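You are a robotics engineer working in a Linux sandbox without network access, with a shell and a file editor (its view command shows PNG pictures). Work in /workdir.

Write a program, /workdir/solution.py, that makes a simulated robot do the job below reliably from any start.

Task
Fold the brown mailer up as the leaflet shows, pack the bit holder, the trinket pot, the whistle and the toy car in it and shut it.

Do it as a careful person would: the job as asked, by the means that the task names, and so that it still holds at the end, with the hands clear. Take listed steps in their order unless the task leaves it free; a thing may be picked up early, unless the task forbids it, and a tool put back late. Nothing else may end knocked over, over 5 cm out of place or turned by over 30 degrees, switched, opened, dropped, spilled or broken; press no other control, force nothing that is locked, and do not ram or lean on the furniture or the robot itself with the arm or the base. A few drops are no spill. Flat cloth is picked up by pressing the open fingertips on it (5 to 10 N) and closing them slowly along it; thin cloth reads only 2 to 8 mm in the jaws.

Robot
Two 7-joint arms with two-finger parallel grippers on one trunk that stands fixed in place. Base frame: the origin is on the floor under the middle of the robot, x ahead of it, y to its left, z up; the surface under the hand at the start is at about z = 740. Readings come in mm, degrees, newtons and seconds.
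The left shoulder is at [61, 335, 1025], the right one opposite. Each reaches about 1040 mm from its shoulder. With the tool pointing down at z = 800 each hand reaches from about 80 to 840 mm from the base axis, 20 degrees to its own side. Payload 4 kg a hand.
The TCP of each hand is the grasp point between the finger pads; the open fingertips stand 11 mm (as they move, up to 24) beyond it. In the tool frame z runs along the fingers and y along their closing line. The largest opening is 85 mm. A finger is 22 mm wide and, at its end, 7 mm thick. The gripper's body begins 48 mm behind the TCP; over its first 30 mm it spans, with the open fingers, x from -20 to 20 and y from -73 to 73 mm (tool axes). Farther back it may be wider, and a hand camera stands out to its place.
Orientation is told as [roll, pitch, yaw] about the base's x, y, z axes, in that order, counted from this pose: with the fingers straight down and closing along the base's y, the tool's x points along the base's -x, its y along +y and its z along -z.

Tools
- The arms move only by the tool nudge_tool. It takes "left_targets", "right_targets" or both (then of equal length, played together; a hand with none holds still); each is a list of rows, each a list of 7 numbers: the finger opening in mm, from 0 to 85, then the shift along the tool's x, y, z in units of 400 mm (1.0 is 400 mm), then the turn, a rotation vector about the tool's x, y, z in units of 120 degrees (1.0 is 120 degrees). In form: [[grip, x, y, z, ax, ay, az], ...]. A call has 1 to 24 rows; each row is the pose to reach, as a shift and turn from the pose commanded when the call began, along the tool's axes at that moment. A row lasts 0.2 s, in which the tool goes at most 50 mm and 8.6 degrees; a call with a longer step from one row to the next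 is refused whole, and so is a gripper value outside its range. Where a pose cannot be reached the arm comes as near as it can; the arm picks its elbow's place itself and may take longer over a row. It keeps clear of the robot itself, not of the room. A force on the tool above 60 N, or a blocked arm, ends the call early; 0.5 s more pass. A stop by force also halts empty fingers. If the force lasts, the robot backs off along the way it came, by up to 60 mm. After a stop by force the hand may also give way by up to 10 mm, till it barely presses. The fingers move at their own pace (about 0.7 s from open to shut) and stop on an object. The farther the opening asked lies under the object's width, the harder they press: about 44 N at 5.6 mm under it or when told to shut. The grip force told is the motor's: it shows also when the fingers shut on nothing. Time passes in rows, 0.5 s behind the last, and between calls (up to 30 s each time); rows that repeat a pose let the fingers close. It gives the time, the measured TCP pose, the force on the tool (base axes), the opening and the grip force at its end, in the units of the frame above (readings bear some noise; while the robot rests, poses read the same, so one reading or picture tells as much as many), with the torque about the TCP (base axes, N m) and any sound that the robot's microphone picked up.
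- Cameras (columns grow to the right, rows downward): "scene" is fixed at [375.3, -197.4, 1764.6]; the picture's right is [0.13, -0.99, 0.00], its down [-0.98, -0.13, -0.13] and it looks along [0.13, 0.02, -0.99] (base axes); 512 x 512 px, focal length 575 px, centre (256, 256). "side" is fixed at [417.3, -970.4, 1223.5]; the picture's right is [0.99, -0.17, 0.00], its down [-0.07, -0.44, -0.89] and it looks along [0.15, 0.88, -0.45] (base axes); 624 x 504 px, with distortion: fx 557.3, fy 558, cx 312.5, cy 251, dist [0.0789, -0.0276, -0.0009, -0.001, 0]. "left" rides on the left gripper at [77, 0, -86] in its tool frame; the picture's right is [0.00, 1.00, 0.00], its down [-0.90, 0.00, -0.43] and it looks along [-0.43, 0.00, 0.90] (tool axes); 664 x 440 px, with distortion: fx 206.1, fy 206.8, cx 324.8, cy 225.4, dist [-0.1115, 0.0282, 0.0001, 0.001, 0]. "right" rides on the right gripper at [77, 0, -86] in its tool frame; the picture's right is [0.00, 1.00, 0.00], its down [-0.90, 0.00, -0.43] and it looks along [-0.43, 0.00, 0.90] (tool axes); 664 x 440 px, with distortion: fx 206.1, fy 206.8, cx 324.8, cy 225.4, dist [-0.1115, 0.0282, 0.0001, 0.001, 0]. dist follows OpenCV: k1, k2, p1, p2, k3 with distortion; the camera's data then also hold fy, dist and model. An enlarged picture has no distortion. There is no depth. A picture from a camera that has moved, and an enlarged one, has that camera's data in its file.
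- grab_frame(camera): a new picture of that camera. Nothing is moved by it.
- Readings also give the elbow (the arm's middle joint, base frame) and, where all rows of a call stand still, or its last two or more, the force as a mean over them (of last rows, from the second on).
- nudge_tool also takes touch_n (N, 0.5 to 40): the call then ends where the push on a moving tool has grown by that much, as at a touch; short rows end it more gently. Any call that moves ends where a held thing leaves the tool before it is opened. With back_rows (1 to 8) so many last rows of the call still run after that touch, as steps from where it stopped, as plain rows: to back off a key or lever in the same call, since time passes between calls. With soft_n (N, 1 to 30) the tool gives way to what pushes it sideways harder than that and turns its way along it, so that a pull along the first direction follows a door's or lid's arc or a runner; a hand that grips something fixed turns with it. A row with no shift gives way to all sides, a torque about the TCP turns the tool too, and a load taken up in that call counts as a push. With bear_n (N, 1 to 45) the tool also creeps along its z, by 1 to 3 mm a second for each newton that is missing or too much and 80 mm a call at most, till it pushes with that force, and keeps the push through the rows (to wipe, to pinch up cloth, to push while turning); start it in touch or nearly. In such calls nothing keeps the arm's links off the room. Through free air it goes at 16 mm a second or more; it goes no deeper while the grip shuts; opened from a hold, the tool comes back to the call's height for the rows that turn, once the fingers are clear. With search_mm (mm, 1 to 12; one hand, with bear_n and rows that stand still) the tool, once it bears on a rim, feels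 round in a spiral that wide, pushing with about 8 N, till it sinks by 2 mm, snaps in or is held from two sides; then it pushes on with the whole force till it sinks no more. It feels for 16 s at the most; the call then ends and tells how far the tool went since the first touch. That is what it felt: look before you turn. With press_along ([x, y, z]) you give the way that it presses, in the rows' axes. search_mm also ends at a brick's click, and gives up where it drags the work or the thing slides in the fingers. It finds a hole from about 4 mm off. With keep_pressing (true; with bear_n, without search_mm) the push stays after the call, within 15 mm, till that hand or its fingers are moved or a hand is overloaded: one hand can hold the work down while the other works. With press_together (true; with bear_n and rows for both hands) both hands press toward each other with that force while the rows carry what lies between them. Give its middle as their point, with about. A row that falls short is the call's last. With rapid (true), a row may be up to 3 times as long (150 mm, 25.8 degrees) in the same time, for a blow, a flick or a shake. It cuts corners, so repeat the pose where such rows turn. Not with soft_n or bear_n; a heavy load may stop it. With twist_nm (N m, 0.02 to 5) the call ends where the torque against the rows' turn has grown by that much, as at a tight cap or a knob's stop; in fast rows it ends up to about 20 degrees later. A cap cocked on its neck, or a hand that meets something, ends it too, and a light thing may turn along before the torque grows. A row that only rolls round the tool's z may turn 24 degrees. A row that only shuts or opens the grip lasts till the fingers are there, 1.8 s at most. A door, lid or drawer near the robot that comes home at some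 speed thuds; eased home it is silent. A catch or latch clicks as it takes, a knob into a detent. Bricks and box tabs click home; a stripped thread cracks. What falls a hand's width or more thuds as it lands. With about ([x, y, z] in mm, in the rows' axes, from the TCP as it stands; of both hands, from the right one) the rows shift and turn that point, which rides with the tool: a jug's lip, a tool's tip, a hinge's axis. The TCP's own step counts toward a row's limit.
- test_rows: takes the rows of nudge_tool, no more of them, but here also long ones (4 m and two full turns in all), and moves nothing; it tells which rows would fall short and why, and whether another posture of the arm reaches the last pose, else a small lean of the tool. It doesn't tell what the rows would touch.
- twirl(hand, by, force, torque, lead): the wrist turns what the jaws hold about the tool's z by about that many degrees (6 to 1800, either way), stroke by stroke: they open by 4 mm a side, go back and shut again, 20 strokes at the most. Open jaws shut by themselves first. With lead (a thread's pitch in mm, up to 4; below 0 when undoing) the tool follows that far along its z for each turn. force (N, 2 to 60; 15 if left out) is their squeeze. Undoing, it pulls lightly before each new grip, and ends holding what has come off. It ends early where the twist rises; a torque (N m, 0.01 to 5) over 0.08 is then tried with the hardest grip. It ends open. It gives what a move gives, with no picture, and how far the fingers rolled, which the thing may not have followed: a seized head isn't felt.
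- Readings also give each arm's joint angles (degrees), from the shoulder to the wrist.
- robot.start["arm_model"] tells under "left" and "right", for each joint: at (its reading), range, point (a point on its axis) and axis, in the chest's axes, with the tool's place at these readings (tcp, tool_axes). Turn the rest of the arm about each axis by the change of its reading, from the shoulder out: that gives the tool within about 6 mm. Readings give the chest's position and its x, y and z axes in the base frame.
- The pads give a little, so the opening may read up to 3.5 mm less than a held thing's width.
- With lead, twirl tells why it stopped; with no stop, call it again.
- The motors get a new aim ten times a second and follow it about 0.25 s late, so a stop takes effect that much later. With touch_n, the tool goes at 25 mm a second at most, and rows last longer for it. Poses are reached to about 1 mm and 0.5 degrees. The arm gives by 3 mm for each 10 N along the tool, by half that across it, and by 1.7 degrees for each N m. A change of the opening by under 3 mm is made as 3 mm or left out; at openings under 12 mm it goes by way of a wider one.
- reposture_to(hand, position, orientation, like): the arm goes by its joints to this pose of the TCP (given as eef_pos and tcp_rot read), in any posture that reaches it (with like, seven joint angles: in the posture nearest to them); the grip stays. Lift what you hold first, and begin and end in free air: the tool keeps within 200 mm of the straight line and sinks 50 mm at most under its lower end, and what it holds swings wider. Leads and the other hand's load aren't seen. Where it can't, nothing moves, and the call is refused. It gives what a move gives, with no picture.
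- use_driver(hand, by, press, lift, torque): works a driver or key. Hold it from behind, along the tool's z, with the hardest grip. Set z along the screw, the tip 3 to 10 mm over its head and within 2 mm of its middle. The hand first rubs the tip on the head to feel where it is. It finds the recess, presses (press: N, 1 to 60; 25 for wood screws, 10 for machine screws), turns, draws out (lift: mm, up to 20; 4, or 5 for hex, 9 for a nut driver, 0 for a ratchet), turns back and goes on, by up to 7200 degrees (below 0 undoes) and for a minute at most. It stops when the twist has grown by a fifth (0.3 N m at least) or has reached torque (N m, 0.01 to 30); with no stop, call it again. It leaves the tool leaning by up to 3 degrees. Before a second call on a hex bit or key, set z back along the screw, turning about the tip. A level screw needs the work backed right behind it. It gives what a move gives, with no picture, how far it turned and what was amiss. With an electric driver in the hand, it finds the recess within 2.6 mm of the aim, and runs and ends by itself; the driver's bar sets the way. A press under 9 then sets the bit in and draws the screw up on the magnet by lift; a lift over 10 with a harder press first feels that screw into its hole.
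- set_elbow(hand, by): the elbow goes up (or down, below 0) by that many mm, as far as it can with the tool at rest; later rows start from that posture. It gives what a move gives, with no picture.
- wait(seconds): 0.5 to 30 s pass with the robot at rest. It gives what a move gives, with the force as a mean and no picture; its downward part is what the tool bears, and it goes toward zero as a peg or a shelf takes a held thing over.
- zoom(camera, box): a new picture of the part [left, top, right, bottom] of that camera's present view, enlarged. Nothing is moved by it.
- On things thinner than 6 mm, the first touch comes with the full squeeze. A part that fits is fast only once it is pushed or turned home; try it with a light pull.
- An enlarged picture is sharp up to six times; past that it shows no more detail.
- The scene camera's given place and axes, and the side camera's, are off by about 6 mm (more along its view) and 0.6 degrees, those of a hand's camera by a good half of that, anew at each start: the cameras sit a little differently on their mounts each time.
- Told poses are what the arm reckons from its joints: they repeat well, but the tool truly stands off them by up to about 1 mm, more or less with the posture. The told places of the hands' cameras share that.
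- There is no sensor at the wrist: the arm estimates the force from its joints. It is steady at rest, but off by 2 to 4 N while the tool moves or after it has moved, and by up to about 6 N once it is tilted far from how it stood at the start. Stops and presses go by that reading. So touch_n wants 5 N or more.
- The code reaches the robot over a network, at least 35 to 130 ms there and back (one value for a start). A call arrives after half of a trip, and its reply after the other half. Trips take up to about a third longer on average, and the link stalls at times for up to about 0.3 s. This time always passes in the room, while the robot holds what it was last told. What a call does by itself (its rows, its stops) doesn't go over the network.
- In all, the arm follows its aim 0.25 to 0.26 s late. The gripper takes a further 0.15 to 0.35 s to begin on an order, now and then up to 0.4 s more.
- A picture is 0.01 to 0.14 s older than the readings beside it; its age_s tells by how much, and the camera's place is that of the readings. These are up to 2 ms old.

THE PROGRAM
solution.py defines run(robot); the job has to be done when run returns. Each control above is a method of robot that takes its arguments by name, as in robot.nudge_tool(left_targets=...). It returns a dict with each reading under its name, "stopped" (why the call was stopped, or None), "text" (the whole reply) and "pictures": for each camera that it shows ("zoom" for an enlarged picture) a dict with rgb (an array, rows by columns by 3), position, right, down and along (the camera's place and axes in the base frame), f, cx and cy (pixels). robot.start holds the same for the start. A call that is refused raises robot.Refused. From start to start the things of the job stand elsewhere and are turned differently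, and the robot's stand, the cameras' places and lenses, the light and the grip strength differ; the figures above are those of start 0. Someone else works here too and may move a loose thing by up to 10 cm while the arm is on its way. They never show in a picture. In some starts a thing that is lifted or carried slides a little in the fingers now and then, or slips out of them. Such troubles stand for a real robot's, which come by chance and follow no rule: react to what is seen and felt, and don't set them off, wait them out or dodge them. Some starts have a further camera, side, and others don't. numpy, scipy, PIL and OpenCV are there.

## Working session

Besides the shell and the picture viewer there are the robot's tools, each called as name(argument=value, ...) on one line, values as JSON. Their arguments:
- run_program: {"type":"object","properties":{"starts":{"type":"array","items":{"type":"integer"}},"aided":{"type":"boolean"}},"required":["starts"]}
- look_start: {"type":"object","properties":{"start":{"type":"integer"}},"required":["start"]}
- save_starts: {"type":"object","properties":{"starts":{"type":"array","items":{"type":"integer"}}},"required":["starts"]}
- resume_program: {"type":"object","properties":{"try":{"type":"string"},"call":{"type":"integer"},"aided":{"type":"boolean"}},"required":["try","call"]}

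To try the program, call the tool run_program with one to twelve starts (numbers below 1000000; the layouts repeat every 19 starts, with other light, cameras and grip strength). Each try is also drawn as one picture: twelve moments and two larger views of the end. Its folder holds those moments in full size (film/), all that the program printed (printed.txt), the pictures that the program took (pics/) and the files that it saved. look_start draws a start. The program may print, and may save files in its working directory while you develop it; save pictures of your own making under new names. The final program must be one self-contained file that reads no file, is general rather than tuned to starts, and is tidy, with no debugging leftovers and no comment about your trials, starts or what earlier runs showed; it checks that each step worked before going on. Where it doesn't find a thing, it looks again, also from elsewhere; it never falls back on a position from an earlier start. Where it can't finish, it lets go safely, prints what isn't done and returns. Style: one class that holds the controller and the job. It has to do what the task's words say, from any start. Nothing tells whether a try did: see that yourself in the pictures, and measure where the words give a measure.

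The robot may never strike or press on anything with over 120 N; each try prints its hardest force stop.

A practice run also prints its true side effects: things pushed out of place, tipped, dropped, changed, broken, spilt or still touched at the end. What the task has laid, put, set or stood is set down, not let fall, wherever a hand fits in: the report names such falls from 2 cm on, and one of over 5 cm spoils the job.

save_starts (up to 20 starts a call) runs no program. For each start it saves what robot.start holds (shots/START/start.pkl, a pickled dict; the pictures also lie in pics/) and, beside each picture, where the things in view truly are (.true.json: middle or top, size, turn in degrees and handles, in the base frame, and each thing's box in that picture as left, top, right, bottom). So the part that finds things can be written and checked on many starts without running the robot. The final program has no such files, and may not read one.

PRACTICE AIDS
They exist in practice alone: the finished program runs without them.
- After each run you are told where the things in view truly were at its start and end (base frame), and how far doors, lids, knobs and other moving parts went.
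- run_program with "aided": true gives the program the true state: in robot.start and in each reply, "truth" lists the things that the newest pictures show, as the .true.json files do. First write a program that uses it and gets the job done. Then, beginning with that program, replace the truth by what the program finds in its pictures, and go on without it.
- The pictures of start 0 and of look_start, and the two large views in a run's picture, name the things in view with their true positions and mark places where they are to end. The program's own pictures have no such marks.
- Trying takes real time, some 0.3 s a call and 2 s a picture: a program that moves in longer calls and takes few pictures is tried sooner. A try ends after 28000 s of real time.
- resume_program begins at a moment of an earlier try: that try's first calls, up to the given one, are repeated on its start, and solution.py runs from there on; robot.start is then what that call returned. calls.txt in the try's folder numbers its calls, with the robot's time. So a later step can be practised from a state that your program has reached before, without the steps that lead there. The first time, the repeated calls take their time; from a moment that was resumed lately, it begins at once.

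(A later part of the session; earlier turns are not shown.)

```bash
cd /workdir; cat src/c_see.py src/d_job.py
```

```text
    # ---- Seeing

    def survey(self, attempt):
        frame = on_table(430, -150, SQUARE)
        for hand in ("right", "left"):
            self.reposture(hand, self.pose(hand, (SIDE[hand] * 175, 0, 300), 10, frame=frame))
        self.play({hand: [self.present(hand, 0)] for hand in HANDS})
        self.look(loose=True, tag="survey")
        frame = on_table(*apply(on_table(*self.place), PIVOT)[:2], SQUARE)
        self.play({hand: [self.pose(hand, (SIDE[hand] * 130, -130, 190), 0, -10, camera=Y, frame=frame)] for hand in HANDS})
        self.look(tag="calib")
        self.overlook(frame)
        self.look(tag="calib")
        return True

    # ---- Holding and moving the mailer

    def hold(self, hand, x, y, lean, back=0, force=30, level=CARD, **how):
        """Press the mailer down at (x, y), keep pressing, and measure where it then lies."""
        height = level + 2 + 11 * sin(lean) + 7 * abs(sin(back))
        for _ in range(4):
            self.approach(hand, self.pose(hand, (x, y, 125), lean, back, **how))
            self.look()
            if np.hypot(*(self.fingertip(hand)[:2] - (x, y))) > 15:
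                continue
            self.move(hand, self.pose(hand, (x, y, max(height + 20, 80)), lean, back, **how))
            self.move(hand, self.pose(hand, (x, y, height), lean, back, **how), step=20)
            self.press({hand: [self.present(hand)]}, force, dwell=4, keep_pressing=True)
            if force > 20:  # the arm bends sideways under the push; take that strain off the card
                position, *rest = self.present(hand)
                eased = position + SIDE_GIVE * self.force(hand) * (1, 1, 0)
                self.press({hand: [(eased, *rest)]}, force, step=4, dwell=2, keep_pressing=True)
            self.look()
            if np.linalg.norm(self.fingertip(hand) - (x, y, height)) < 15:
                return
            self.rise(hand, 125 - self.fingertip(hand)[2])
        raise RuntimeError("the mailer cannot be held down")

    def spot(self, to_tray, to_leaflet, farthest):
        """A place for the mailer with that much room toward the tray and the leaflet, within the arms' reach."""
        y = self.tray_side - to_tray
        return np.array([min(self.leaflet - to_leaflet, farthest + y / 4), y])

    def packing_spot(self):
        """A place near enough for the left hand to reach straight down into the mailer."""
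        y = max(self.place[1], min(self.tray_side - 160, -110))
        return np.array([min(self.place[0], 620 + 0.8 * y), y])

    def square_up(self):
        """Turn and slide the flat blank with both hands till it lies square in the free room."""
        goal = apply(on_table(*self.spot(250, 312, 465), SQUARE), PIVOT)[:2]
        for _ in range(12):
            way = goal - apply(on_table(*self.place), PIVOT)[:2]
            swing = wrap(SQUARE - self.place[2])
            if abs(swing) < 3 and np.linalg.norm(way) < 9:
                return
            self.stroke(way, np.clip(1.15 * swing, -40, 40) if np.linalg.norm(way) < 30 or abs(swing) < 25 else 0)
        raise RuntimeError("the blank cannot be laid square")

    def stroke(self, way, swing):
        """Press on two flaps at opposite ends of the blank and carry it along and round."""
        middle, yaw = apply(on_table(*self.place), PIVOT)[:2], self.place[2]
        ends = [((-190, 0), (190, 0)), ((0, -90), (0, 262)), ((-120, -88), (112, 190)), ((120, -88), (-112, 190))]
        ends += [pair[::-1] for pair in ends]
        ends = max(ends, key=lambda pair: turn(Z, yaw + swing / 2)[1, :2] @ np.subtract(*pair))

        def place(part):
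            return np.array([*middle + way * part - turn(Z, yaw + swing * part)[:2] @ PIVOT, yaw + swing * part])

        def both(height, *parts):
            paths = {hand: [] for hand in HANDS}
            for hand, end in zip(HANDS, ends):
                back = np.clip((420 - apply(on_table(*place(0.5)), (*end, 0))[0]) / 8, -10, 15)
                for part in parts:
                    x, y, _ = apply(on_table(*place(part)), (*end, 0))
                    frame = on_table(x, y, SQUARE + swing * (part - 0.5))
                    paths[hand].append(self.pose(hand, (0, 0, height), 10, back, frame=frame))
            return paths

        self.play(both(130, 0))
        self.aim = {hand: self.tool(hand) for hand in HANDS}
        self.look()
        if np.linalg.norm(self.place[:2] - place(0)[:2]) > 10:
            return
        self.play(both(9, 0), step=30)
        self.press(both(9, 0), 12, dwell=4)
        height = np.mean([self.fingertip(hand)[2] for hand in HANDS])
        self.press(both(height, *np.linspace(0, 1, 7)[1:]), 12, step=10, swing=2.8)
        self.play(both(60, 1))
        self.place = place(1)
        self.overlook(on_table(*middle + way, SQUARE))
        self.look(loose=True)

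    def overlook(self, frame):
        """Take both hands to their waiting poses beside a place."""
        self.play({hand: [self.beside(hand, frame=frame)] for hand in HANDS})
        self.aim = {hand: self.tool(hand) for hand in HANDS}
        self.tuck_elbow()

    def slide_to(self, hand, goal):
        """Drag the mailer by its base."""
        for _ in range(3):
            way = goal - self.place[:2]
            if np.linalg.norm(way) < 15:
                return
            self.hold(hand, SIDE[hand] * 15, -10, 10, force=10)
            way = goal - self.place[:2]
            position, rotation = self.tool(hand)
            self.press({hand: [(position + [*way * (1 + 4 / np.linalg.norm(way)), 0], rotation, 0)]}, 10, step=8)
            self.place[:2] = goal
            self.rise(hand, 120)
            self.move(OTHER[hand], self.beside(OTHER[hand]))
            self.look(loose=True)
        raise RuntimeError("the mailer cannot be slid into place")

    # ---- Folding

    def pry(self, hand, crease, out, length, bite, **how):
        """Push a fingertip into the cut edge of a flat panel and lift the edge by friction to about 40 degrees."""
        def at(distance, height):
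            return self.behind(hand, np.array([*crease, height]) + out * distance, out, -CARD / 2, **how)

        self.approach(hand, at(length + 6, 110))
        for deep in bite + np.array([0, 2, 4, 2, 6]):
            self.approach(hand, at(length + 6, 50), at(length + 6, 8))
            self.move(hand, at(length + 6, -2.5), at(length - 2, -2), at(length - deep, -1), at(length - deep, -0.3), step=5)
            self.move(hand, *[at(length * cos(a) - deep * cos(a / 1.5), (length - 6) * sin(a)) for a in range(7, 43, 7)])
            if self.force(hand) @ on_table(*self.place)[:3, :3] @ out > 4.5:
                return
            self.move(hand, at(length + 20, 50), at(length + 20, 130))
            self.look()
        raise RuntimeError("an edge of the blank cannot be lifted")

    def push_over(self, hand, crease, out, length, start, end, lean=0, **how):
        """Get behind a lifted panel with the back of the fingers and turn it from one angle to another."""
        poses = []
        for angle in np.linspace(start, end, int(abs(end - start) / 9) + 2):
            radius = length if angle < 90 else length - 13
            distance = radius * cos(angle) + CARD / 2 * sin(angle)
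            height = radius * sin(angle) + CARD / 2 * (1 - cos(angle)) - 13 * (angle < 90)
            at = np.array([*crease, max(height, 2)]) + out * distance
            poses.append(self.behind(hand, at, out, -CARD / 2, lean=np.interp(angle, [50, 120], [0, lean]), **how))
        self.move(hand, *poses)

    def lift_wing(self, attempt):
        """Raise the right wing off the table, as a handle for the lid."""
        self.hold("left", -20, 175, 30, opening=40)
        crease, length = (86, 205), 49
        self.pry("right", crease, X, length, 9 + attempt, lean=-2, camera=Y)
        self.move("right", *[self.pose("right", (x, 205, z), camera=Y) for x, z in ((135, 38), (150, 33), (148, 2))])
        self.push_over("right", crease, X, length, 12, 66, camera=Y)
        self.push_over("right", crease, X, length, 66, 25, camera=Y)
        self.move("right", self.shifted(self.present("right"), (15, 0, 70)))
        self.retire("right", "left")
        self.look(folded={"right wing": 35})
        return self.angles["right wing"] > 22

    def fold_back_wall(self, attempt):
        """Take the lid by its wing and swing it over, which folds the back wall."""
        if self.angles["back"] < 10 and self.angles["right wing"] < 22:
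            self.repeat("lifting the lid", self.lift_wing)
        self.hold("left", -50, -42, 10, -10, force=35)

        def grasp(back, lid, wing, opening=0, reach=28):
            panel = fold({"back": back, "lid": lid, "right wing": wing})["right wing"]
            return self.pointing((86 + reach, 203, CARD / 2), -turn(Z, 15) @ X, Y, opening,
                                 (0, 0), on_table(*self.place) @ panel)

        back, lid, wing = (self.angles[name] for name in ("back", "lid", "right wing"))
        wing, raised = (42, 50) if back < 10 else (wing, wing)
        self.move("right", self.pose("right", (200, 200, 130), 20, camera=Y))
        self.approach("right", grasp(back, lid, raised, 40, 90))
        self.move("right", grasp(back, lid, wing, 40, 65), grasp(back, lid, wing, 40, 48), grasp(back, lid, raised, 34))
        self.move("right", grasp(back, lid, raised), dwell=3)
        path = [(10, 0, 48), (20, 0, 42), (30, 0, 35), (45, 0, 25), (60, 0, 15), (75, -2, 8), (90, -7, 0),
                (110, -18, -5), (125, -28, -10), (135, -36, -12), (143, -42, -12), (150, -48, -12)]
        self.move("right", *[grasp(*state) for state in path if state[0] > back], step=20, swing=6)
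        self.pause(6)
        self.move("right", grasp(125, -35, -12), grasp(100, -25, -10), grasp(80, -15, 5))
        self.move("right", grasp(80, -15, 5, 40), dwell=2)
        self.move("right", grasp(80, -15, 8, 40, 70))
        self.approach("right", self.pose("right", (220, 70, 165), 45, camera=Y))
        self.retire("right", "left")
        self.look(folded={"back": 72, "lid": -14, "right wing": 0})
        return self.angles["back"] > 58

    def fold_front_wall(self, attempt):
        self.hold("left", -15, 15, 30, force=44)
        if self.angles["front"] < 12:
            self.pry("right", (30, -HALF_DEPTH), -Y, WALL, 14 + attempt, back=2)
            self.move("right", self.pose("right", (30, -HALF_DEPTH - WALL - 19, 38)))
        crease = (45, -HALF_DEPTH)
        self.move("right", *[self.pose("right", (45, -HALF_DEPTH - WALL - 15, z)) for z in (40, 2)])
        self.push_over("right", crease, -Y, WALL, 12, 134, lean=25)
        self.pause(6)
        self.push_over("right", crease, -Y, WALL, 134, 60, lean=25)
        self.move("right", self.shifted(self.present("right"), (40, -10, 70)))
        self.retire("right")
        self.look(folded={"front": 75})
        return self.angles["front"] > 58

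    def fold_ear(self, hand, wall):
        side, end = SIDE[hand], 1 if wall == "back" else -1
        lean, back = (30, -10) if wall == "back" else (15, 0)
        camera = -0.7 * Y - side * X

        def at(angle, gap=0, height=0):
            tip = np.array([side * (95 + 44 * cos(angle)), end * (68 - 44 * sin(angle)), 36 + height])
            face = np.array([side * sin(angle), end * cos(angle), 0])
            return self.behind(hand, tip, face, gap, lean=lean, back=back * min(1, angle / 90), camera=camera)

        start = at(0, 12)
        self.approach(hand, self.shifted(start, (side * 55, 0, 100)), self.shifted(start, (side * 30, 0, 20)), start)
        self.move(hand, *map(at, np.linspace(0, 132, 14)))
        self.pause(5)
        self.move(hand, *map(at, np.linspace(132, 60, 7)), at(60, 15), at(60, 50, 70))

    def fold_ears(self, hand):
        self.hold(OTHER[hand], -SIDE[hand] * 30, 0, 25, force=25)
        walls = [wall for wall in ("front", "back") if self.angles[f"{hand} {wall} ear"] < 58]
        for wall in walls:
            self.fold_ear(hand, wall)
        self.retire(hand)
        self.look(folded={f"{hand} {wall} ear": 74 for wall in walls})
        self.retire(OTHER[hand])
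        return all(self.angles[f"{hand} {wall} ear"] >= 58 for wall in walls)

    def raise_side(self, hand, attempt):
        """Lift the side flap by its edge, get under it and stand the outer wall up."""
        side = SIDE[hand]
        self.hold(OTHER[hand], -side * 40, 0, 20)

        def at(x, z, lean):
            return self.pose(hand, (side * x, 0, z), lean, edge=(11, 0))

        self.pry(hand, (side * 156.2, 0), side * X, 62.5, 9 + attempt, lean=-2)
        self.move(hand, *[at(156.2 + 53 * cos(a), 55 * sin(a), -2) for a in (48, 56, 64)])
        self.move(hand, at(195, 48, -2), at(215, 40, 10), at(222, 18, 30))
        self.move(hand, at(195, 18, 30), at(180, 24, 30), at(170, 36, 30), at(155, 56, 30), step=10)
        self.move(hand, at(135, 72, 25), at(115, 81, 20), at(90, 83, 15), at(70, 78, 10), at(55, 72, 10), step=12)
        self.pause(3)
        self.move(hand, at(90, 92, 10), at(130, 92, 10), at(175, 95, 10), at(195, 130, 10))
        self.retire(hand)
        self.look(folded={hand + " outer": 52, hand + " top": 5, hand + " inner": 31})
        self.retire(OTHER[hand])
        return self.angles[hand + " outer"] > 35

    def hold_walls_upright(self, hand):
        """Press on both ears of a side with open fingers, which draws the front and back walls up."""
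        def at(wall, height):
            opening = min(85, 2 * (HALF_DEPTH + 53 * cos(wall) - 33 * sin(wall)) - 7)
            return self.pose(hand, (SIDE[hand] * 104, 0, CARD + 53 * sin(wall) + 35 * cos(wall) + height), opening=opening)

        self.approach(hand, at(73, 70))
        self.look()
        self.move(hand, at(73, 5), step=25)
        for wall, height in ((73, -2), (79, -3), (85, -3), (91, -4)):
            self.move(hand, at(wall, height), dwell=1)
        self.look(folded={"front": 86, "back": 86, hand + " outer": 30})

    def crease_ridge(self, hand):
        """Stand the wall up and press on its top, so that the narrow strip there folds as well."""
        def at(x, z, lean):
            return self.pose(hand, (SIDE[hand] * x, -4, z), lean, -5)

        self.approach(hand, at(215, 130, 20), at(215, 50, 35), dwell=1)
        self.move(hand, at(180, 42, 35), at(155, 44, 35), at(137, 57, 35), at(117, 65, 35), at(99, 68, 35),
                  at(98, 66, 25), at(97, 62, 12), at(96, 57, 8), at(94, 52, 8), at(93, 48, 8), step=12, swing=5)
        self.pause(2)
        self.move(hand, at(95, 62, 8), at(102, 70, 8), at(130, 75, 8), at(170, 80, 8), step=15)

    def roll_in(self, hand):
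        """Straddle the wall, draw the inner wall down, pinch both and push the tabs into their slots."""
        def at(x, z, opening):
            return self.pose(hand, (SIDE[hand] * (x + opening / 2), -4, z), 0, -10, camera=Y, opening=opening)

        self.move(hand, at(165, 80, 76), at(150, 77, 76), dwell=1)
        self.move(hand, *[at(x, z, 76) for x, z in ((124, 77), (92, 76), (70, 70), (57, 60), (54, 49))], step=12)
        self.move(hand, *[at(54.5, 48, opening) for opening in (70, 64, 58, 52, 48)],
                  *[at(x, z, 102 - x) for x, z in ((57, 42), (60, 34), (65, 23), (70, 12))], step=4, dwell=1)
        self.move(hand, *[at(x, 12, 100 - x) for x in range(73, 89, 3)], step=1, dwell=2)
        self.move(hand, at(92.5, 12, 5), dwell=4)
        self.move(hand, at(92.5, -5, 5), step=1.5, dwell=2)
        self.move(hand, at(92.5, 6, 5))
        self.move(hand, at(75, 7, 40), dwell=3)
        self.approach(hand, at(75, 90, 40))

    def lock_side(self, hand):
        side, other = SIDE[hand], OTHER[hand]
        if self.angles[other + " inner"] > 80:
            self.hold(other, -side * 94, -4, 8, -5, force=22, level=RIM + 3)
        else:
            self.hold_walls_upright(other)
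        self.clicks = 0
        self.crease_ridge(hand)
        self.roll_in(hand)
        self.approach(hand, self.pose(hand, (side * 94, -4, 90), 8, -5), dwell=1)
        self.move(hand, self.pose(hand, (side * 94, -4, 64), 8, -5), step=15)
        self.move(hand, self.pose(hand, (side * 94, -4, 48), 8, -5), step=3, dwell=2)
        self.retire(hand)
        self.look(folded={hand + " outer": 90, hand + " top": 83, hand + " inner": 96, "front": 88, "back": 88,
                          hand + " front ear": 90, hand + " back ear": 90})
        self.retire(other)
        return self.angles[hand + " outer"] > 84 and self.angles[hand + " top"] + self.angles[hand + " inner"] > 170

    def fold_wing(self, hand, attempt):
        """Push the wing far past square, so that it springs back to square."""
        out = SIDE[hand] * X
        self.hold(OTHER[hand], -SIDE[hand] * 10, -5, 20, force=25)
        slope = self.angles["back"] + self.angles["lid"]
        up, inward = turn(X, slope) @ Y, turn(X, slope) @ Z
        hinge = np.array([0, HALF_DEPTH + 4, RIM]) + out * 87.5

        def at(angle, gap=0):
            tip = (hinge + up * np.interp(angle, [0, 130], [32, 48])
                   + np.interp(angle, [90, 140], [30, 36]) * (out * cos(angle) + inward * sin(angle)))
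            return self.behind(hand, tip, out * sin(angle) - inward * cos(angle), gap,
                               lean=np.interp(angle, [50, 150], [38, 25]), back=np.interp(angle, [50, 150], [0, -25]))

        start, end = at(0, 20), 160 + 5 * attempt
        self.approach(hand, self.shifted(start, out * 80 + 40 * Z), self.shifted(start, out * 40 + 10 * Z), start)
        self.move(hand, *map(at, np.linspace(0, end, 17)))
        self.pause(4)
        self.move(hand, *map(at, np.linspace(end, 80, 8)), at(80, 15), at(80, 50))
        self.retire(hand)
        self.look(folded={hand + " wing": 90, "lid": -12})
        self.retire(OTHER[hand])
        return self.angles[hand + " wing"] > 83

    def fold_tuck(self, attempt):
        """Grip the tuck flap from above and lay the lid back under it."""
        self.hold("left", -10, -5, 20, force=25)
        slope = self.angles["back"] + self.angles["lid"] + 2
        tilt = max(0, slope + self.angles["tuck"] - 90)

        def grasp(lid, lean, opening=0, reach=22):
            flap = turn(X, lean) @ Z
            at = np.array([30, HALF_DEPTH + 4, RIM]) + LID * (turn(X, lid) @ Y) + reach * flap
            return self.pointing(at, -flap, -X, opening)

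        self.approach("right", self.shifted(grasp(slope, tilt, 70, 100), (150, -40, 0)), grasp(slope, tilt, 70, 100))
        self.move("right", grasp(slope, tilt, 70, 26), step=25)
        self.move("right", grasp(slope, tilt), dwell=3)
        self.move("right", grasp(60, max(10, tilt)), grasp(40, 22), grasp(28, 32), grasp(18, 40), step=20, swing=5)
        self.pause(4)
        self.move("right", grasp(30, 30), grasp(50, 20), grasp(60, 25), step=20)
        self.move("right", grasp(60, 25, 40), dwell=2)
        self.move("right", grasp(60, 25, 40, 90), self.shifted(grasp(60, 15, 40, 90), (170, -40, 0)))
        self.retire("right")
        self.look(folded={"lid": -32, "tuck": 57})
        self.retire("left")
        return self.angles["tuck"] > 42

    def shut(self, attempt):
        """Swing the lid over, pinch the tuck flap in behind the front wall and press the lid home."""
        self.move("left", self.pose("left", (-200, -30, 160), 10, camera=Y))
        self.hold("left", -100, -10, 25, force=25, level=RIM + 2, camera=-X)
        hinge = np.array([28, HALF_DEPTH, RIM])

        def way(angle):
            return turn(X, angle) @ Y

        def far_finger(at, lean, opening):
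            return self.pointing(at - way(lean) * opening / 2, -way(90 + lean), -X, opening)

        def on_lid(angle, reach=95):
            return hinge + reach * way(angle) + CARD / 2 * way(angle - 90)

        def draw(angle, opening=85):
            return far_finger(on_lid(angle) if angle >= 90 else hinge + LID * way(angle) + [0, CARD / 2, -20], 0, opening)

        def pinch(angle, tuck, lean=20, reach=28):
            near = hinge + LID * way(angle) + reach * way(angle + tuck) + CARD / 2 * way(angle + tuck - 90)
            opening = (on_lid(angle) - near) @ way(angle - 90) / (way(lean) @ way(angle - 90))
            return far_finger(near + opening * way(lean), lean, opening)

        slope = self.angles["back"] + self.angles["lid"]
        above = far_finger(hinge + [0, max(LID * cos(slope) + 27, -10), 190], 0, 85)
        self.approach("right", self.shifted(above, (170, -40, 0)), above)
        self.move("right", self.shifted(above, (LID * sin(slope) - 212) * Z), step=25)
        self.move("right", *[draw(a) for a in (55, 65, 75, 90, 100, 110, 120, 130, 140, 150) if a > slope - 5], step=15)
        self.move("right", draw(150, 60), dwell=3)
        for stage in ([(150, 60, 0), (150, 70, 5), (150, 80, 10)], [(150, 90, 15), (150, 103), (150, 118)],
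                      [(155, 118), (159, 116), (163, 112, 20, 25)]):
            self.move("right", *[pinch(*state) for state in stage], step=5, swing=4, dwell=2)
        self.move("right", *[far_finger(on_lid(angle, reach), lean, 52) for angle, reach, lean in
                             ((164, 82, 15), (165, 85, 8), (167, 88, 0), (177, 88, 0), (184, 88, 0))], step=5, swing=4, dwell=2)
        self.rise("right", 70)
        self.retire("right")
        self.look(folded={"lid": 90, "tuck": 88})
        self.retire("left")
        return self.angles["back"] + self.angles["lid"] > 176

    # ---- Packing

    def pack(self, name):
        thing = self.find_thing(name)
        x, y, closing = THINGS[name]
        frame = on_table(*thing["grip"], SQUARE + wrap(thing["across"] - SQUARE - 90, 180))
        opening, height = thing["width"] + 12, thing["floor"] + 6

        def over_thing(z, opening):
            return self.pose("left", (0, 0, z), opening=opening, frame=frame)

        self.approach("left", over_thing(120, opening))
        self.move("left", over_thing(height + 25, opening))
        self.move("left", over_thing(height, opening), step=8)
        self.move("left", over_thing(height, 0), dwell=4)
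        width = self.readings["left_width"]
        self.carrying = True
        self.move("left", over_thing(110, 0), step=30)
        offset = apply(np.linalg.inv(frame), [*thing["middle"], TABLE])
        slot = on_table(*self.place) @ rigid(turn(Z, closing - 90), (x, y, 0))

        def over_slot(z, opening):
            return self.pose("left", (-offset[0], 0, z), opening=opening, frame=slot)

        self.approach("left", over_slot(110, 0), step=30)
        self.move("left", over_slot(22, 0), step=15)
        self.move("left", over_slot(CARD + 6, 0), step=5, touch_n=8)
        self.carrying = False
        self.move("left", self.present("left", width + 9), dwell=3)
        self.rise("left", 120)
        self.retire("left")
        self.look()
        return True

    # ---- The job

    def repeat(self, what, step, attempts=3):
        """Do a step till its own check says that it has worked."""
        for attempt in range(attempts):
            if step(attempt):
                return
        raise RuntimeError(what + " did not work")

    def steps(self):
        yield "finding the blank", self.survey
        yield "laying it square", lambda _: self.square_up() or True
        yield "the back wall", self.fold_back_wall
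        yield "sliding", lambda _: self.slide_to("left", self.spot(262, 215, 555)) or True
        yield "the front wall", self.fold_front_wall
        yield "free", lambda _: self.retire("left") or True
        for hand in ("right", "left"):
            yield f"the {hand} ears", lambda _: self.fold_ears(hand)
        yield "the left outer wall", lambda attempt: self.raise_side("left", attempt)
        yield "sliding", lambda _: self.slide_to("left", self.spot(215, 215, 555)) or True
        yield "the right outer wall", lambda attempt: self.raise_side("right", attempt)
        for hand in HANDS:
            yield f"the {hand} inner wall", lambda _: self.lock_side(hand)
        yield "sliding", lambda _: self.slide_to("left", self.packing_spot()) or True
        for hand in HANDS:
            yield f"the {hand} wing", lambda attempt: self.fold_wing(hand, attempt)
        yield "the tuck flap", self.fold_tuck
        for name in THINGS:
            yield "packing the " + name, lambda _: self.pack(name)
        yield "shutting the lid", self.shut

    def work(self):
        for what, step in self.steps():
            self.repeat(what, step)


def run(robot):
    MailerPacker(robot).work()
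```

```bash
cd /workdir; cat src/z_dev.py src/build.sh dev/lg.sh
```

```text
import pickle, os, time, traceback
TRUE = {'back wall':'back','front wall':'front','lid':'lid','tuck flap':'tuck'}
for _h in HANDS:
    TRUE.update({f'{_h} back ear':f'{_h} back ear',f'{_h} front ear':f'{_h} front ear',f'{_h} lid wing':f'{_h} wing',f'{_h} outer wall':f'{_h} outer',f'{_h} wall top':f'{_h} top',f'{_h} inner wall':f'{_h} inner'})
def abbr(n): return ''.join(w[0] for w in n.split()).upper() if ' ' in n else n
class Dev(MailerPacker):
    def __init__(s, robot):
        s.T = {}; s.n = 0; s.logf = open('log.txt', 'w'); s.old = {}; s.nl = 0; s.elbow = -1e9
        super().__init__(robot); s.take(robot.start)
    def log(s, *a): print(*a, file=s.logf, flush=True)
    def take(s, r):
        t = r.get('truth')
        if t is not None:
            s.seen = {x['name']: x for x in (t.get('things', t) if isinstance(t, dict) else t)}; s.T.update(s.seen)
    def true_angles(s, T=None):
        T = T or s.T
        return {v: T['brown mailer ' + k]['now'] for k, v in TRUE.items() if 'brown mailer ' + k in T}
    def call(s, control, **a):
        s.n += 1; r = super().call(control, **a); s.take(r)
        if control in ('zoom', 'grab_frame'): return r
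        who = traceback.extract_stack()[::-1]; who = [f.name for f in who if f.name not in ('call','play','move','approach','press','pause','<lambda>','rise')][0]
        o = f"[{s.n}] {r['time_s']:.0f} {who}"; Rb = turn(Z, s.place[2])
        for h in HANDS:
            if h + '_targets' in a or a.get('hand') == h or control == 'wait':
                o += f" {h[0].upper()}({','.join('%.1f' % v for v in s.fingertip(h))}|{','.join('%.0f' % v for v in Rb.T @ r[h + '_contact_force'])}|{r[h + '_width']:.0f})"
        if s.T:
            now = {k: round(v) for k, v in s.true_angles().items()}; m = s.T.get('brown mailer')
            if m: now['box'] = (int(m['centre'][0]), int(m['centre'][1]), int(m['yaw']), int(m.get('tilt', 0)))
            o += ' ' + ' '.join(f'{abbr(k)}={v}'.replace(' ', '') for k, v in now.items() if v != s.old.get(k, 0)); s.old = now
        ex = [l[:140] for l in r['text'].split('\n') if not l.startswith(('left_', 'right_', 'chest', 'time_s')) and 'joints allow' not in l]
        if s.tray is not None and r['left_elbow'][0] > s.tray[0] - 290 and r['left_elbow'][1] > s.elbow: s.elbow = r['left_elbow'][1]; s.elbow_at = s.n
        if 'leant' in r['text']: print('LEANT', s.n)
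        s.log(o, *ex, '#', [int(v) for v in r['left_joint angles']], [int(v) for v in r['right_joint angles']], [int(v) for v in r['left_elbow']])
        return r
    def keep(s, **d):
        s.nl += 1
        def pack(v): return {**v, 'rgb': cv2.imencode('.jpg', v['rgb'][..., ::-1], [1, 97])[1]}
        d['views'] = [pack(v) for v in d['views']]
        pickle.dump({**d, 'truth': dict(s.T), 'seen': list(getattr(s, 'seen', [])), 'n': s.n, 'step': s.step, 'readings': {k: v for k, v in s.readings.items() if k.startswith(HANDS)}}, open(f'look{s.nl:03d}.pkl', 'wb'))
    def repeat(s, what, step, attempts=2):
        outer = getattr(s, 'step', ''); s.step = what; s.log('==', what, 'call', s.n); n0 = s.n
        def wrapped(a):
            ok = step(a)
            if not ok: print('FAILED', what, 'call', n0, s.n); s.log('FAILED', what)
            return ok
        super().repeat(what, wrapped, attempts); s.step = outer
class Aided(Dev):
    def snap(s, hand):
        c = s.robot.start['pictures'][hand]; r0 = s.robot.start
        R0 = Rotation.from_euler('xyz', r0[hand + '_tcp_rot'], degrees=True).as_matrix() @ TOOL_DOWN; p, R = s.tool(hand)
        pos = p + R @ R0.T @ (np.array(c['position']) - r0[hand + '_eef_pos']); A = R @ R0.T @ np.array([c['right'], c['down'], c['along']]).T
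        mv = fold(s.angles); P = np.vstack([apply(on_table(*s.place) @ mv[k], np.c_[v[3], np.zeros(len(v[3]))]) for k, v in PANELS.items()])
        q = (P - pos) @ A; w = np.maximum(q[:, 2], 1); u = c['cx'] + c['f'] * q[:, 0] / w; v = c['cy'] + c['f'] * q[:, 1] / w
        box = [max(c['cx'] - 190, u.min() - 10), max(c['cy'] - 190, v.min() - 10), min(c['cx'] + 190, u.max() + 10), min(c['cy'] + 120, v.max() + 10)]
        if pos[2] < TABLE + 180 or box[2] - box[0] < 50 or box[3] - box[1] < 50: return {**s.call('grab_frame', camera=hand)['pictures'][hand], 'hand': hand}
        return {**s.call('zoom', camera=hand, box=[int(b) for b in box])['pictures']['zoom'], 'hand': hand}
    def look(s, folded=None, loose=False, tag=''):
        prior = dict(place=s.place.copy(), angles=dict(s.angles), folded=folded, loose=loose, tag=tag); seen = {}
        if tag == 'survey':
            V = [{**s.call('grab_frame', camera=h)['pictures'][h], 'hand': h} for h in (*HANDS, 'scene')]
            V += [{**s.call('zoom', camera=h, box=[160, 35, 490, 330])['pictures']['zoom'], 'hand': h} for h in HANDS]
            b, c = np.array(s.T['bit holder']['centre']), np.array(s.T['toy car']['centre']); s.tray = (b + c)[:2] / 2 - [5, 0]
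            if 'order tray' in s.T: s.tray = np.array(s.T['order tray']['centre'][:2])
            a = np.degrees(np.arctan2(*(c - b)[1::-1])) - 3.6; s.tray_side = s.tray[1] - 75 * cos(a) - 110 * abs(sin(a)); s.leaflet = s.tray[0] + 240
        else:
            V = []
            for h in HANDS: V.append(s.snap(h)); seen.update(s.seen)
        s.seen = seen or s.seen; s.keep(views=V, **prior)
        m = s.T['brown mailer']; s.place = np.array([*m['centre'][:2], m['yaw']], float)
        t = s.true_angles(s.seen); s.angles.update(folded or {}); s.angles.update(t)
        s.log('  look', s.nl, s.place.tolist(), {abbr(k): round(t.get(k, -99)) for k in folded or {}})
    def find_thing(s, name):
        p = s.T[name]['centre']; frame = on_table(p[0], p[1], SQUARE)
        s.approach('left', s.pose('left', (-75, 0, 120), 10, opening=60, frame=frame))
        s.keep(views=[{**s.call('grab_frame', camera='left')['pictures']['left'], 'hand': 'left'}], tag='thing ' + name)
        t = s.T[name]; p = np.array(t['centre'][:2]); d = np.array([cos(t['yaw']), sin(t['yaw'])])
        return dict(middle=p, grip=p + d * (10 if name == 'whistle' else 0), across=t['yaw'] + 90, width=t['size'][1], floor=4)
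def run(robot):
    s = CLASS(robot)
    try: MAIN(s)
    except (RuntimeError, robot.Refused) as e: print('GAVE UP', s.step, 'call', s.n, str(e)[:200])
    print('elbow', int(s.elbow - s.tray[1]), 'at', getattr(s, 'elbow_at', 0), 'calls', s.n)
#!/bin/bash
# build.sh CLASS [file with MAIN]   |   build.sh final
cd /workdir/src
if [ "$1" = final ]; then cat a_head.py b_arm.py c_see.py d_job.py > ../solution.py; exit; fi
cat a_head.py b_arm.py c_see.py d_job.py z_dev.py > ../solution.py
echo "CLASS=$1" >> ../solution.py
if [ -n "$2" ]; then cat $2 >> ../solution.py; else echo "def MAIN(s): s.work()" >> ../solution.py; fi
#!/bin/bash
# lg.sh RUN 'step' [n] [j]  : log lines of a step
f=$(ls -d /workdir/runs/$1* | tail -1)/log.txt
awk -v p="== $2" 'index($0,p)==1{on=1;print;next} /^==/{on=0} on' $f | sed -E 's/(left|right) joints allow[^]]*\]//g' | head -${3:-60} | if [ -z "$4" ]; then sed 's/#.*//' | grep -v '^  look.*{}$'; else cat; fi | cut -c1-230
```

View /workdir/start0/pics/000_side.png

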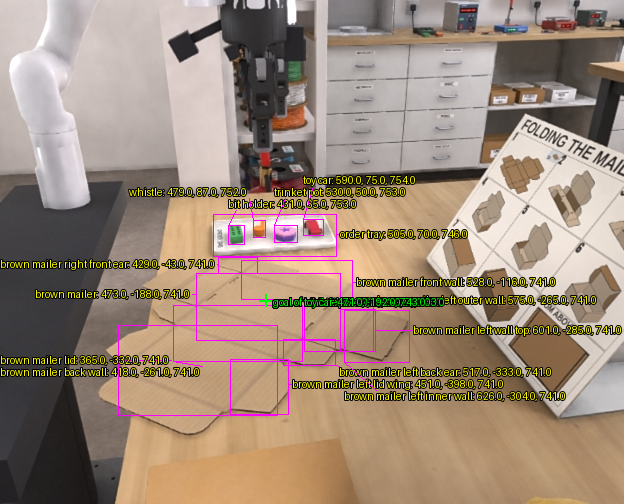

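```bash
cd /workdir; ls runs | tail -12; ls runs/069_start14 | head -60; cat dev/fk.py; cat dev/kin.py; cat dev/rect.py; cat dev/mont.py
```

```text
064_start11
065_start11
066_start11
067_start11
068_start0
068_start11
068_start17
068_start8
069_start13
069_start14
069_start17
069_start8
calls.txt
film
film.png
log.txt
look001.pkl
look002.pkl
look003.pkl
look004.pkl
look005.pkl
look006.pkl
look007.pkl
look008.pkl
look009.pkl
look010.pkl
look011.pkl
look012.pkl
look013.pkl
look014.pkl
look015.pkl
look016.pkl
look017.pkl
look018.pkl
look019.pkl
look020.pkl
look021.pkl
look022.pkl
look023.pkl
look024.pkl
look025.pkl
look026.pkl
look027.pkl
look028.pkl
look029.pkl
look030.pkl
look031.pkl
look032.pkl
look033.pkl
look034.pkl
look035.pkl
look036.pkl
look037.pkl
look038.pkl
look039.pkl
look040.pkl
look041.pkl
look042.pkl
look043.pkl
look044.pkl
look045.pkl
look046.pkl
look047.pkl
look048.pkl
look049.pkl
look050.pkl
pics
printed.txt
solution.py
import pickle,numpy as np
from scipy.spatial.transform import Rotation as Rot
M=pickle.load(open('/workdir/shots/11/start.pkl','rb'))['arm_model']
def fk(h,q):
    m=M[h]; R=np.eye(3); t=np.zeros(3); pts=[]; ax=[]
    for p,a,q0,qi in zip(m['point'],m['axis'],m['at'],q):
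        p=np.array(p); a=np.array(a); pts.append(R@p+t+[0,0,1025]); ax.append(R@a)
        Ri=Rot.from_rotvec(a*np.radians(qi-q0)).as_matrix(); t=R@(p-Ri@p)+t; R=R@Ri
    return np.array(pts),np.array(ax),R@np.array(m['tcp'])+t+[0,0,1025],R@np.array(m['tool_axes']).T
if __name__=='__main__':
    for h,q in(('left',[-7,54,-25,86,-38,41,110]),('left',[-9,43,-22,98,-45,43,116]),('right',[-59,72,-50,128,-4,10,128]),('left',[4,62,-40,84,16,28,53]),('left',[45,52,35,66,-32,68,-10])):
        p,a,t,R=fk(h,q); print(h,'elbow',p[3].round(),'wrist',p[5].round(),'tcp',t.round(),R[:,2].round(2))
def ik(h,p,R,q0,iters=60):
    q=np.array(q0,float)
    for _ in range(iters):
        P,A,t,Q=fk(h,q); e=np.r_[(p-t)/1000,Rot.from_matrix(R@Q.T).as_rotvec()]
        if np.abs(e).max()<1e-5: break
        J=np.vstack([np.cross(A,(t-P)/1000).T,A.T]); d=J.T@np.linalg.solve(J@J.T+1e-6*np.eye(6),e)
        q+=np.degrees(d*min(1,0.1/np.abs(d).max()))
    return q
def swivel(h,q,deg):
    P,A,p,R=fk(h,q); q=np.array(q,float)
    for _ in range(int(abs(deg))):
        P,A,t,Q=fk(h,q); J=np.vstack([np.cross(A,(t-P)/1000).T,A.T]); n=np.linalg.svd(J)[2][-1]
        v=np.cross(A[:3],P[3]-P[:3]).T@n[:3]; u=P[5]-P[1]; u/=np.linalg.norm(u); r=np.cross(u,P[3]-P[1])
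        q=ik(h,p,R,q+n*np.sign(deg)*(r@r)/(v@r))
    return q
"""offline kinematic pass over layouts: python3 dev/kin.py K..."""
import sys,os,json; sys.path.insert(0,'/workdir/dev')
from fake import *
os.makedirs('/tmp/kin',exist_ok=True); os.chdir('/tmp/kin')
g={}; exec(open('/workdir/solution.py').read(),g)
class F(Fake):
    def check(s,h,p):
        t=super().check(h,p); s.log[-1]+=(s.who.step,)
        if t: s.bad.setdefault((s.who.step,h),t[len(h)+14:])
        return ''
class Kin(g['Aided']):
    def keep(s,**k): pass
    def look(s,folded=None,**k):
        if s.tray is None:
            m=s.T['brown mailer']; s.place=np.array([*m['centre'][:2],m['yaw']],float)
            b,c=np.array(s.T['bit holder']['centre']),np.array(s.T['toy car']['centre']); s.tray=(b+c)[:2]/2-[5,0]; s.tray_side=s.tray[1]-82; s.leaflet=s.tray[0]+240
        s.angles.update(folded or {})
    def survey(s,a): return g['Aided'].survey(s,a)
    def call(s,c,**a):
        if c=='grab_frame': return {'pictures':{'left':{}}}
        return super().call(c,**a)
    def log(s,*a): pass
for k in map(int,sys.argv[1:]):
    f=F(k); f.bad={}; s=Kin(f); f.who=s; s.work(); E={}; J={}
    for n,h,q,P,st in f.log:
        if h=='left' and P[3][0]>s.tray[0]-300: E[st]=max(E.get(st,-999),P[3][1]-s.tray[1])
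        J[h]=np.r_[np.minimum(J.get(h,np.r_[q,q])[:7],q),np.maximum(J.get(h,np.r_[q,q])[7:],q)]
    print(k,'t',int(f.t),'tray',s.tray,'elbow>120:',{a:int(b) for a,b in E.items() if b>120},'bad',f.bad)
import json,sys,numpy as np,cv2
from PIL import Image
def cam(path):
    c=json.load(open(path[:-4]+'.json')); c['rgb']=np.array(Image.open(path).convert('RGB')); return c
def proj(c,P):
    d=np.asarray(P,float)-np.array(c['position']); w=d@c['along']; x=d@c['right']/w; y=d@c['down']/w
    if c.get('dist') is not None:
        k1,k2,p1,p2,k3=c['dist']; r=x*x+y*y; g=1+r*(k1+r*(k2+r*k3)); x,y=x*g+2*p1*x*y+p2*(r+2*x*x),y*g+p1*(r+2*y*y)+2*p2*x*y
    return c['cx']+c['f']*x,c['cy']+c.get('fy',c['f'])*y
def rect(c,pose,xr,yr,res,z=742.8):
    X,Y=np.meshgrid(np.arange(*xr,res),np.arange(yr[1],yr[0],-res)); a=np.radians(pose[2])
    P=np.stack([pose[0]+X*np.cos(a)-Y*np.sin(a),pose[1]+X*np.sin(a)+Y*np.cos(a),np.full_like(X,z)],-1); u,v=proj(c,P)
    return cv2.remap(c['rgb'],(u-.5).astype('f4'),(v-.5).astype('f4'),cv2.INTER_CUBIC)
if __name__=='__main__':
    c=cam('runs/002_start5/pics/007_zoom.png'); print({k:v for k,v in c.items() if k!='rgb'})
    m=[t for t in json.load(open('shots/5/pics/000_scene.true.json'))['things'] if t['name']=='brown mailer'][0]; print(m)
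    im=rect(c,(*m['centre'][:2],m['yaw']),(-240.,240),(-140,310),1/3).astype(float); im=np.clip((im-im.mean((0,1)))*2.5+140,0,255).astype('u1').copy()
    for x in range(-240,240,20):
        for y in range(-140,310,20): cv2.circle(im,((x+240)*3,(310-y)*3),1+(x%100==0 and y%100==0)*2,(0,0,255),-1)
    Image.fromarray(im).save('pics/m.png')
import sys,glob
from PIL import Image,ImageDraw
d=sorted(glob.glob('/workdir/runs/*'))[-1] if sys.argv[1]=='last' else sorted(glob.glob('/workdir/runs/'+sys.argv[1]+'*'))[-1]
pat=sys.argv[2] if len(sys.argv)>2 else ''
sz=int(sys.argv[3]) if len(sys.argv)>3 else 400
fs=[f for f in sorted(glob.glob(d+'/pics/*.png')) if not f.split('/')[-1].startswith('000') and pat in f.split('/')[-1]]
if len(sys.argv)>4: fs=eval('fs['+sys.argv[4]+']')
nc=min(len(fs),max(1,1600//sz)); nr=(len(fs)+nc-1)//nc
ims=[Image.open(f) for f in fs]; h=max(int(i.height*sz/max(i.size)) for i in ims)
W=Image.new('RGB',(sz*nc,h*nr))
for i,(f,im) in enumerate(zip(fs,ims)):
    k=sz/max(im.size); im=im.resize((int(im.width*k),int(im.height*k)),Image.LANCZOS); ImageDraw.Draw(im).text((2,2),f.split('/')[-1][:-4],fill='yellow'); W.paste(im,((i%nc)*sz,(i//nc)*h))
W.save('/workdir/pics/m.png'); print(d,len(fs))
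```

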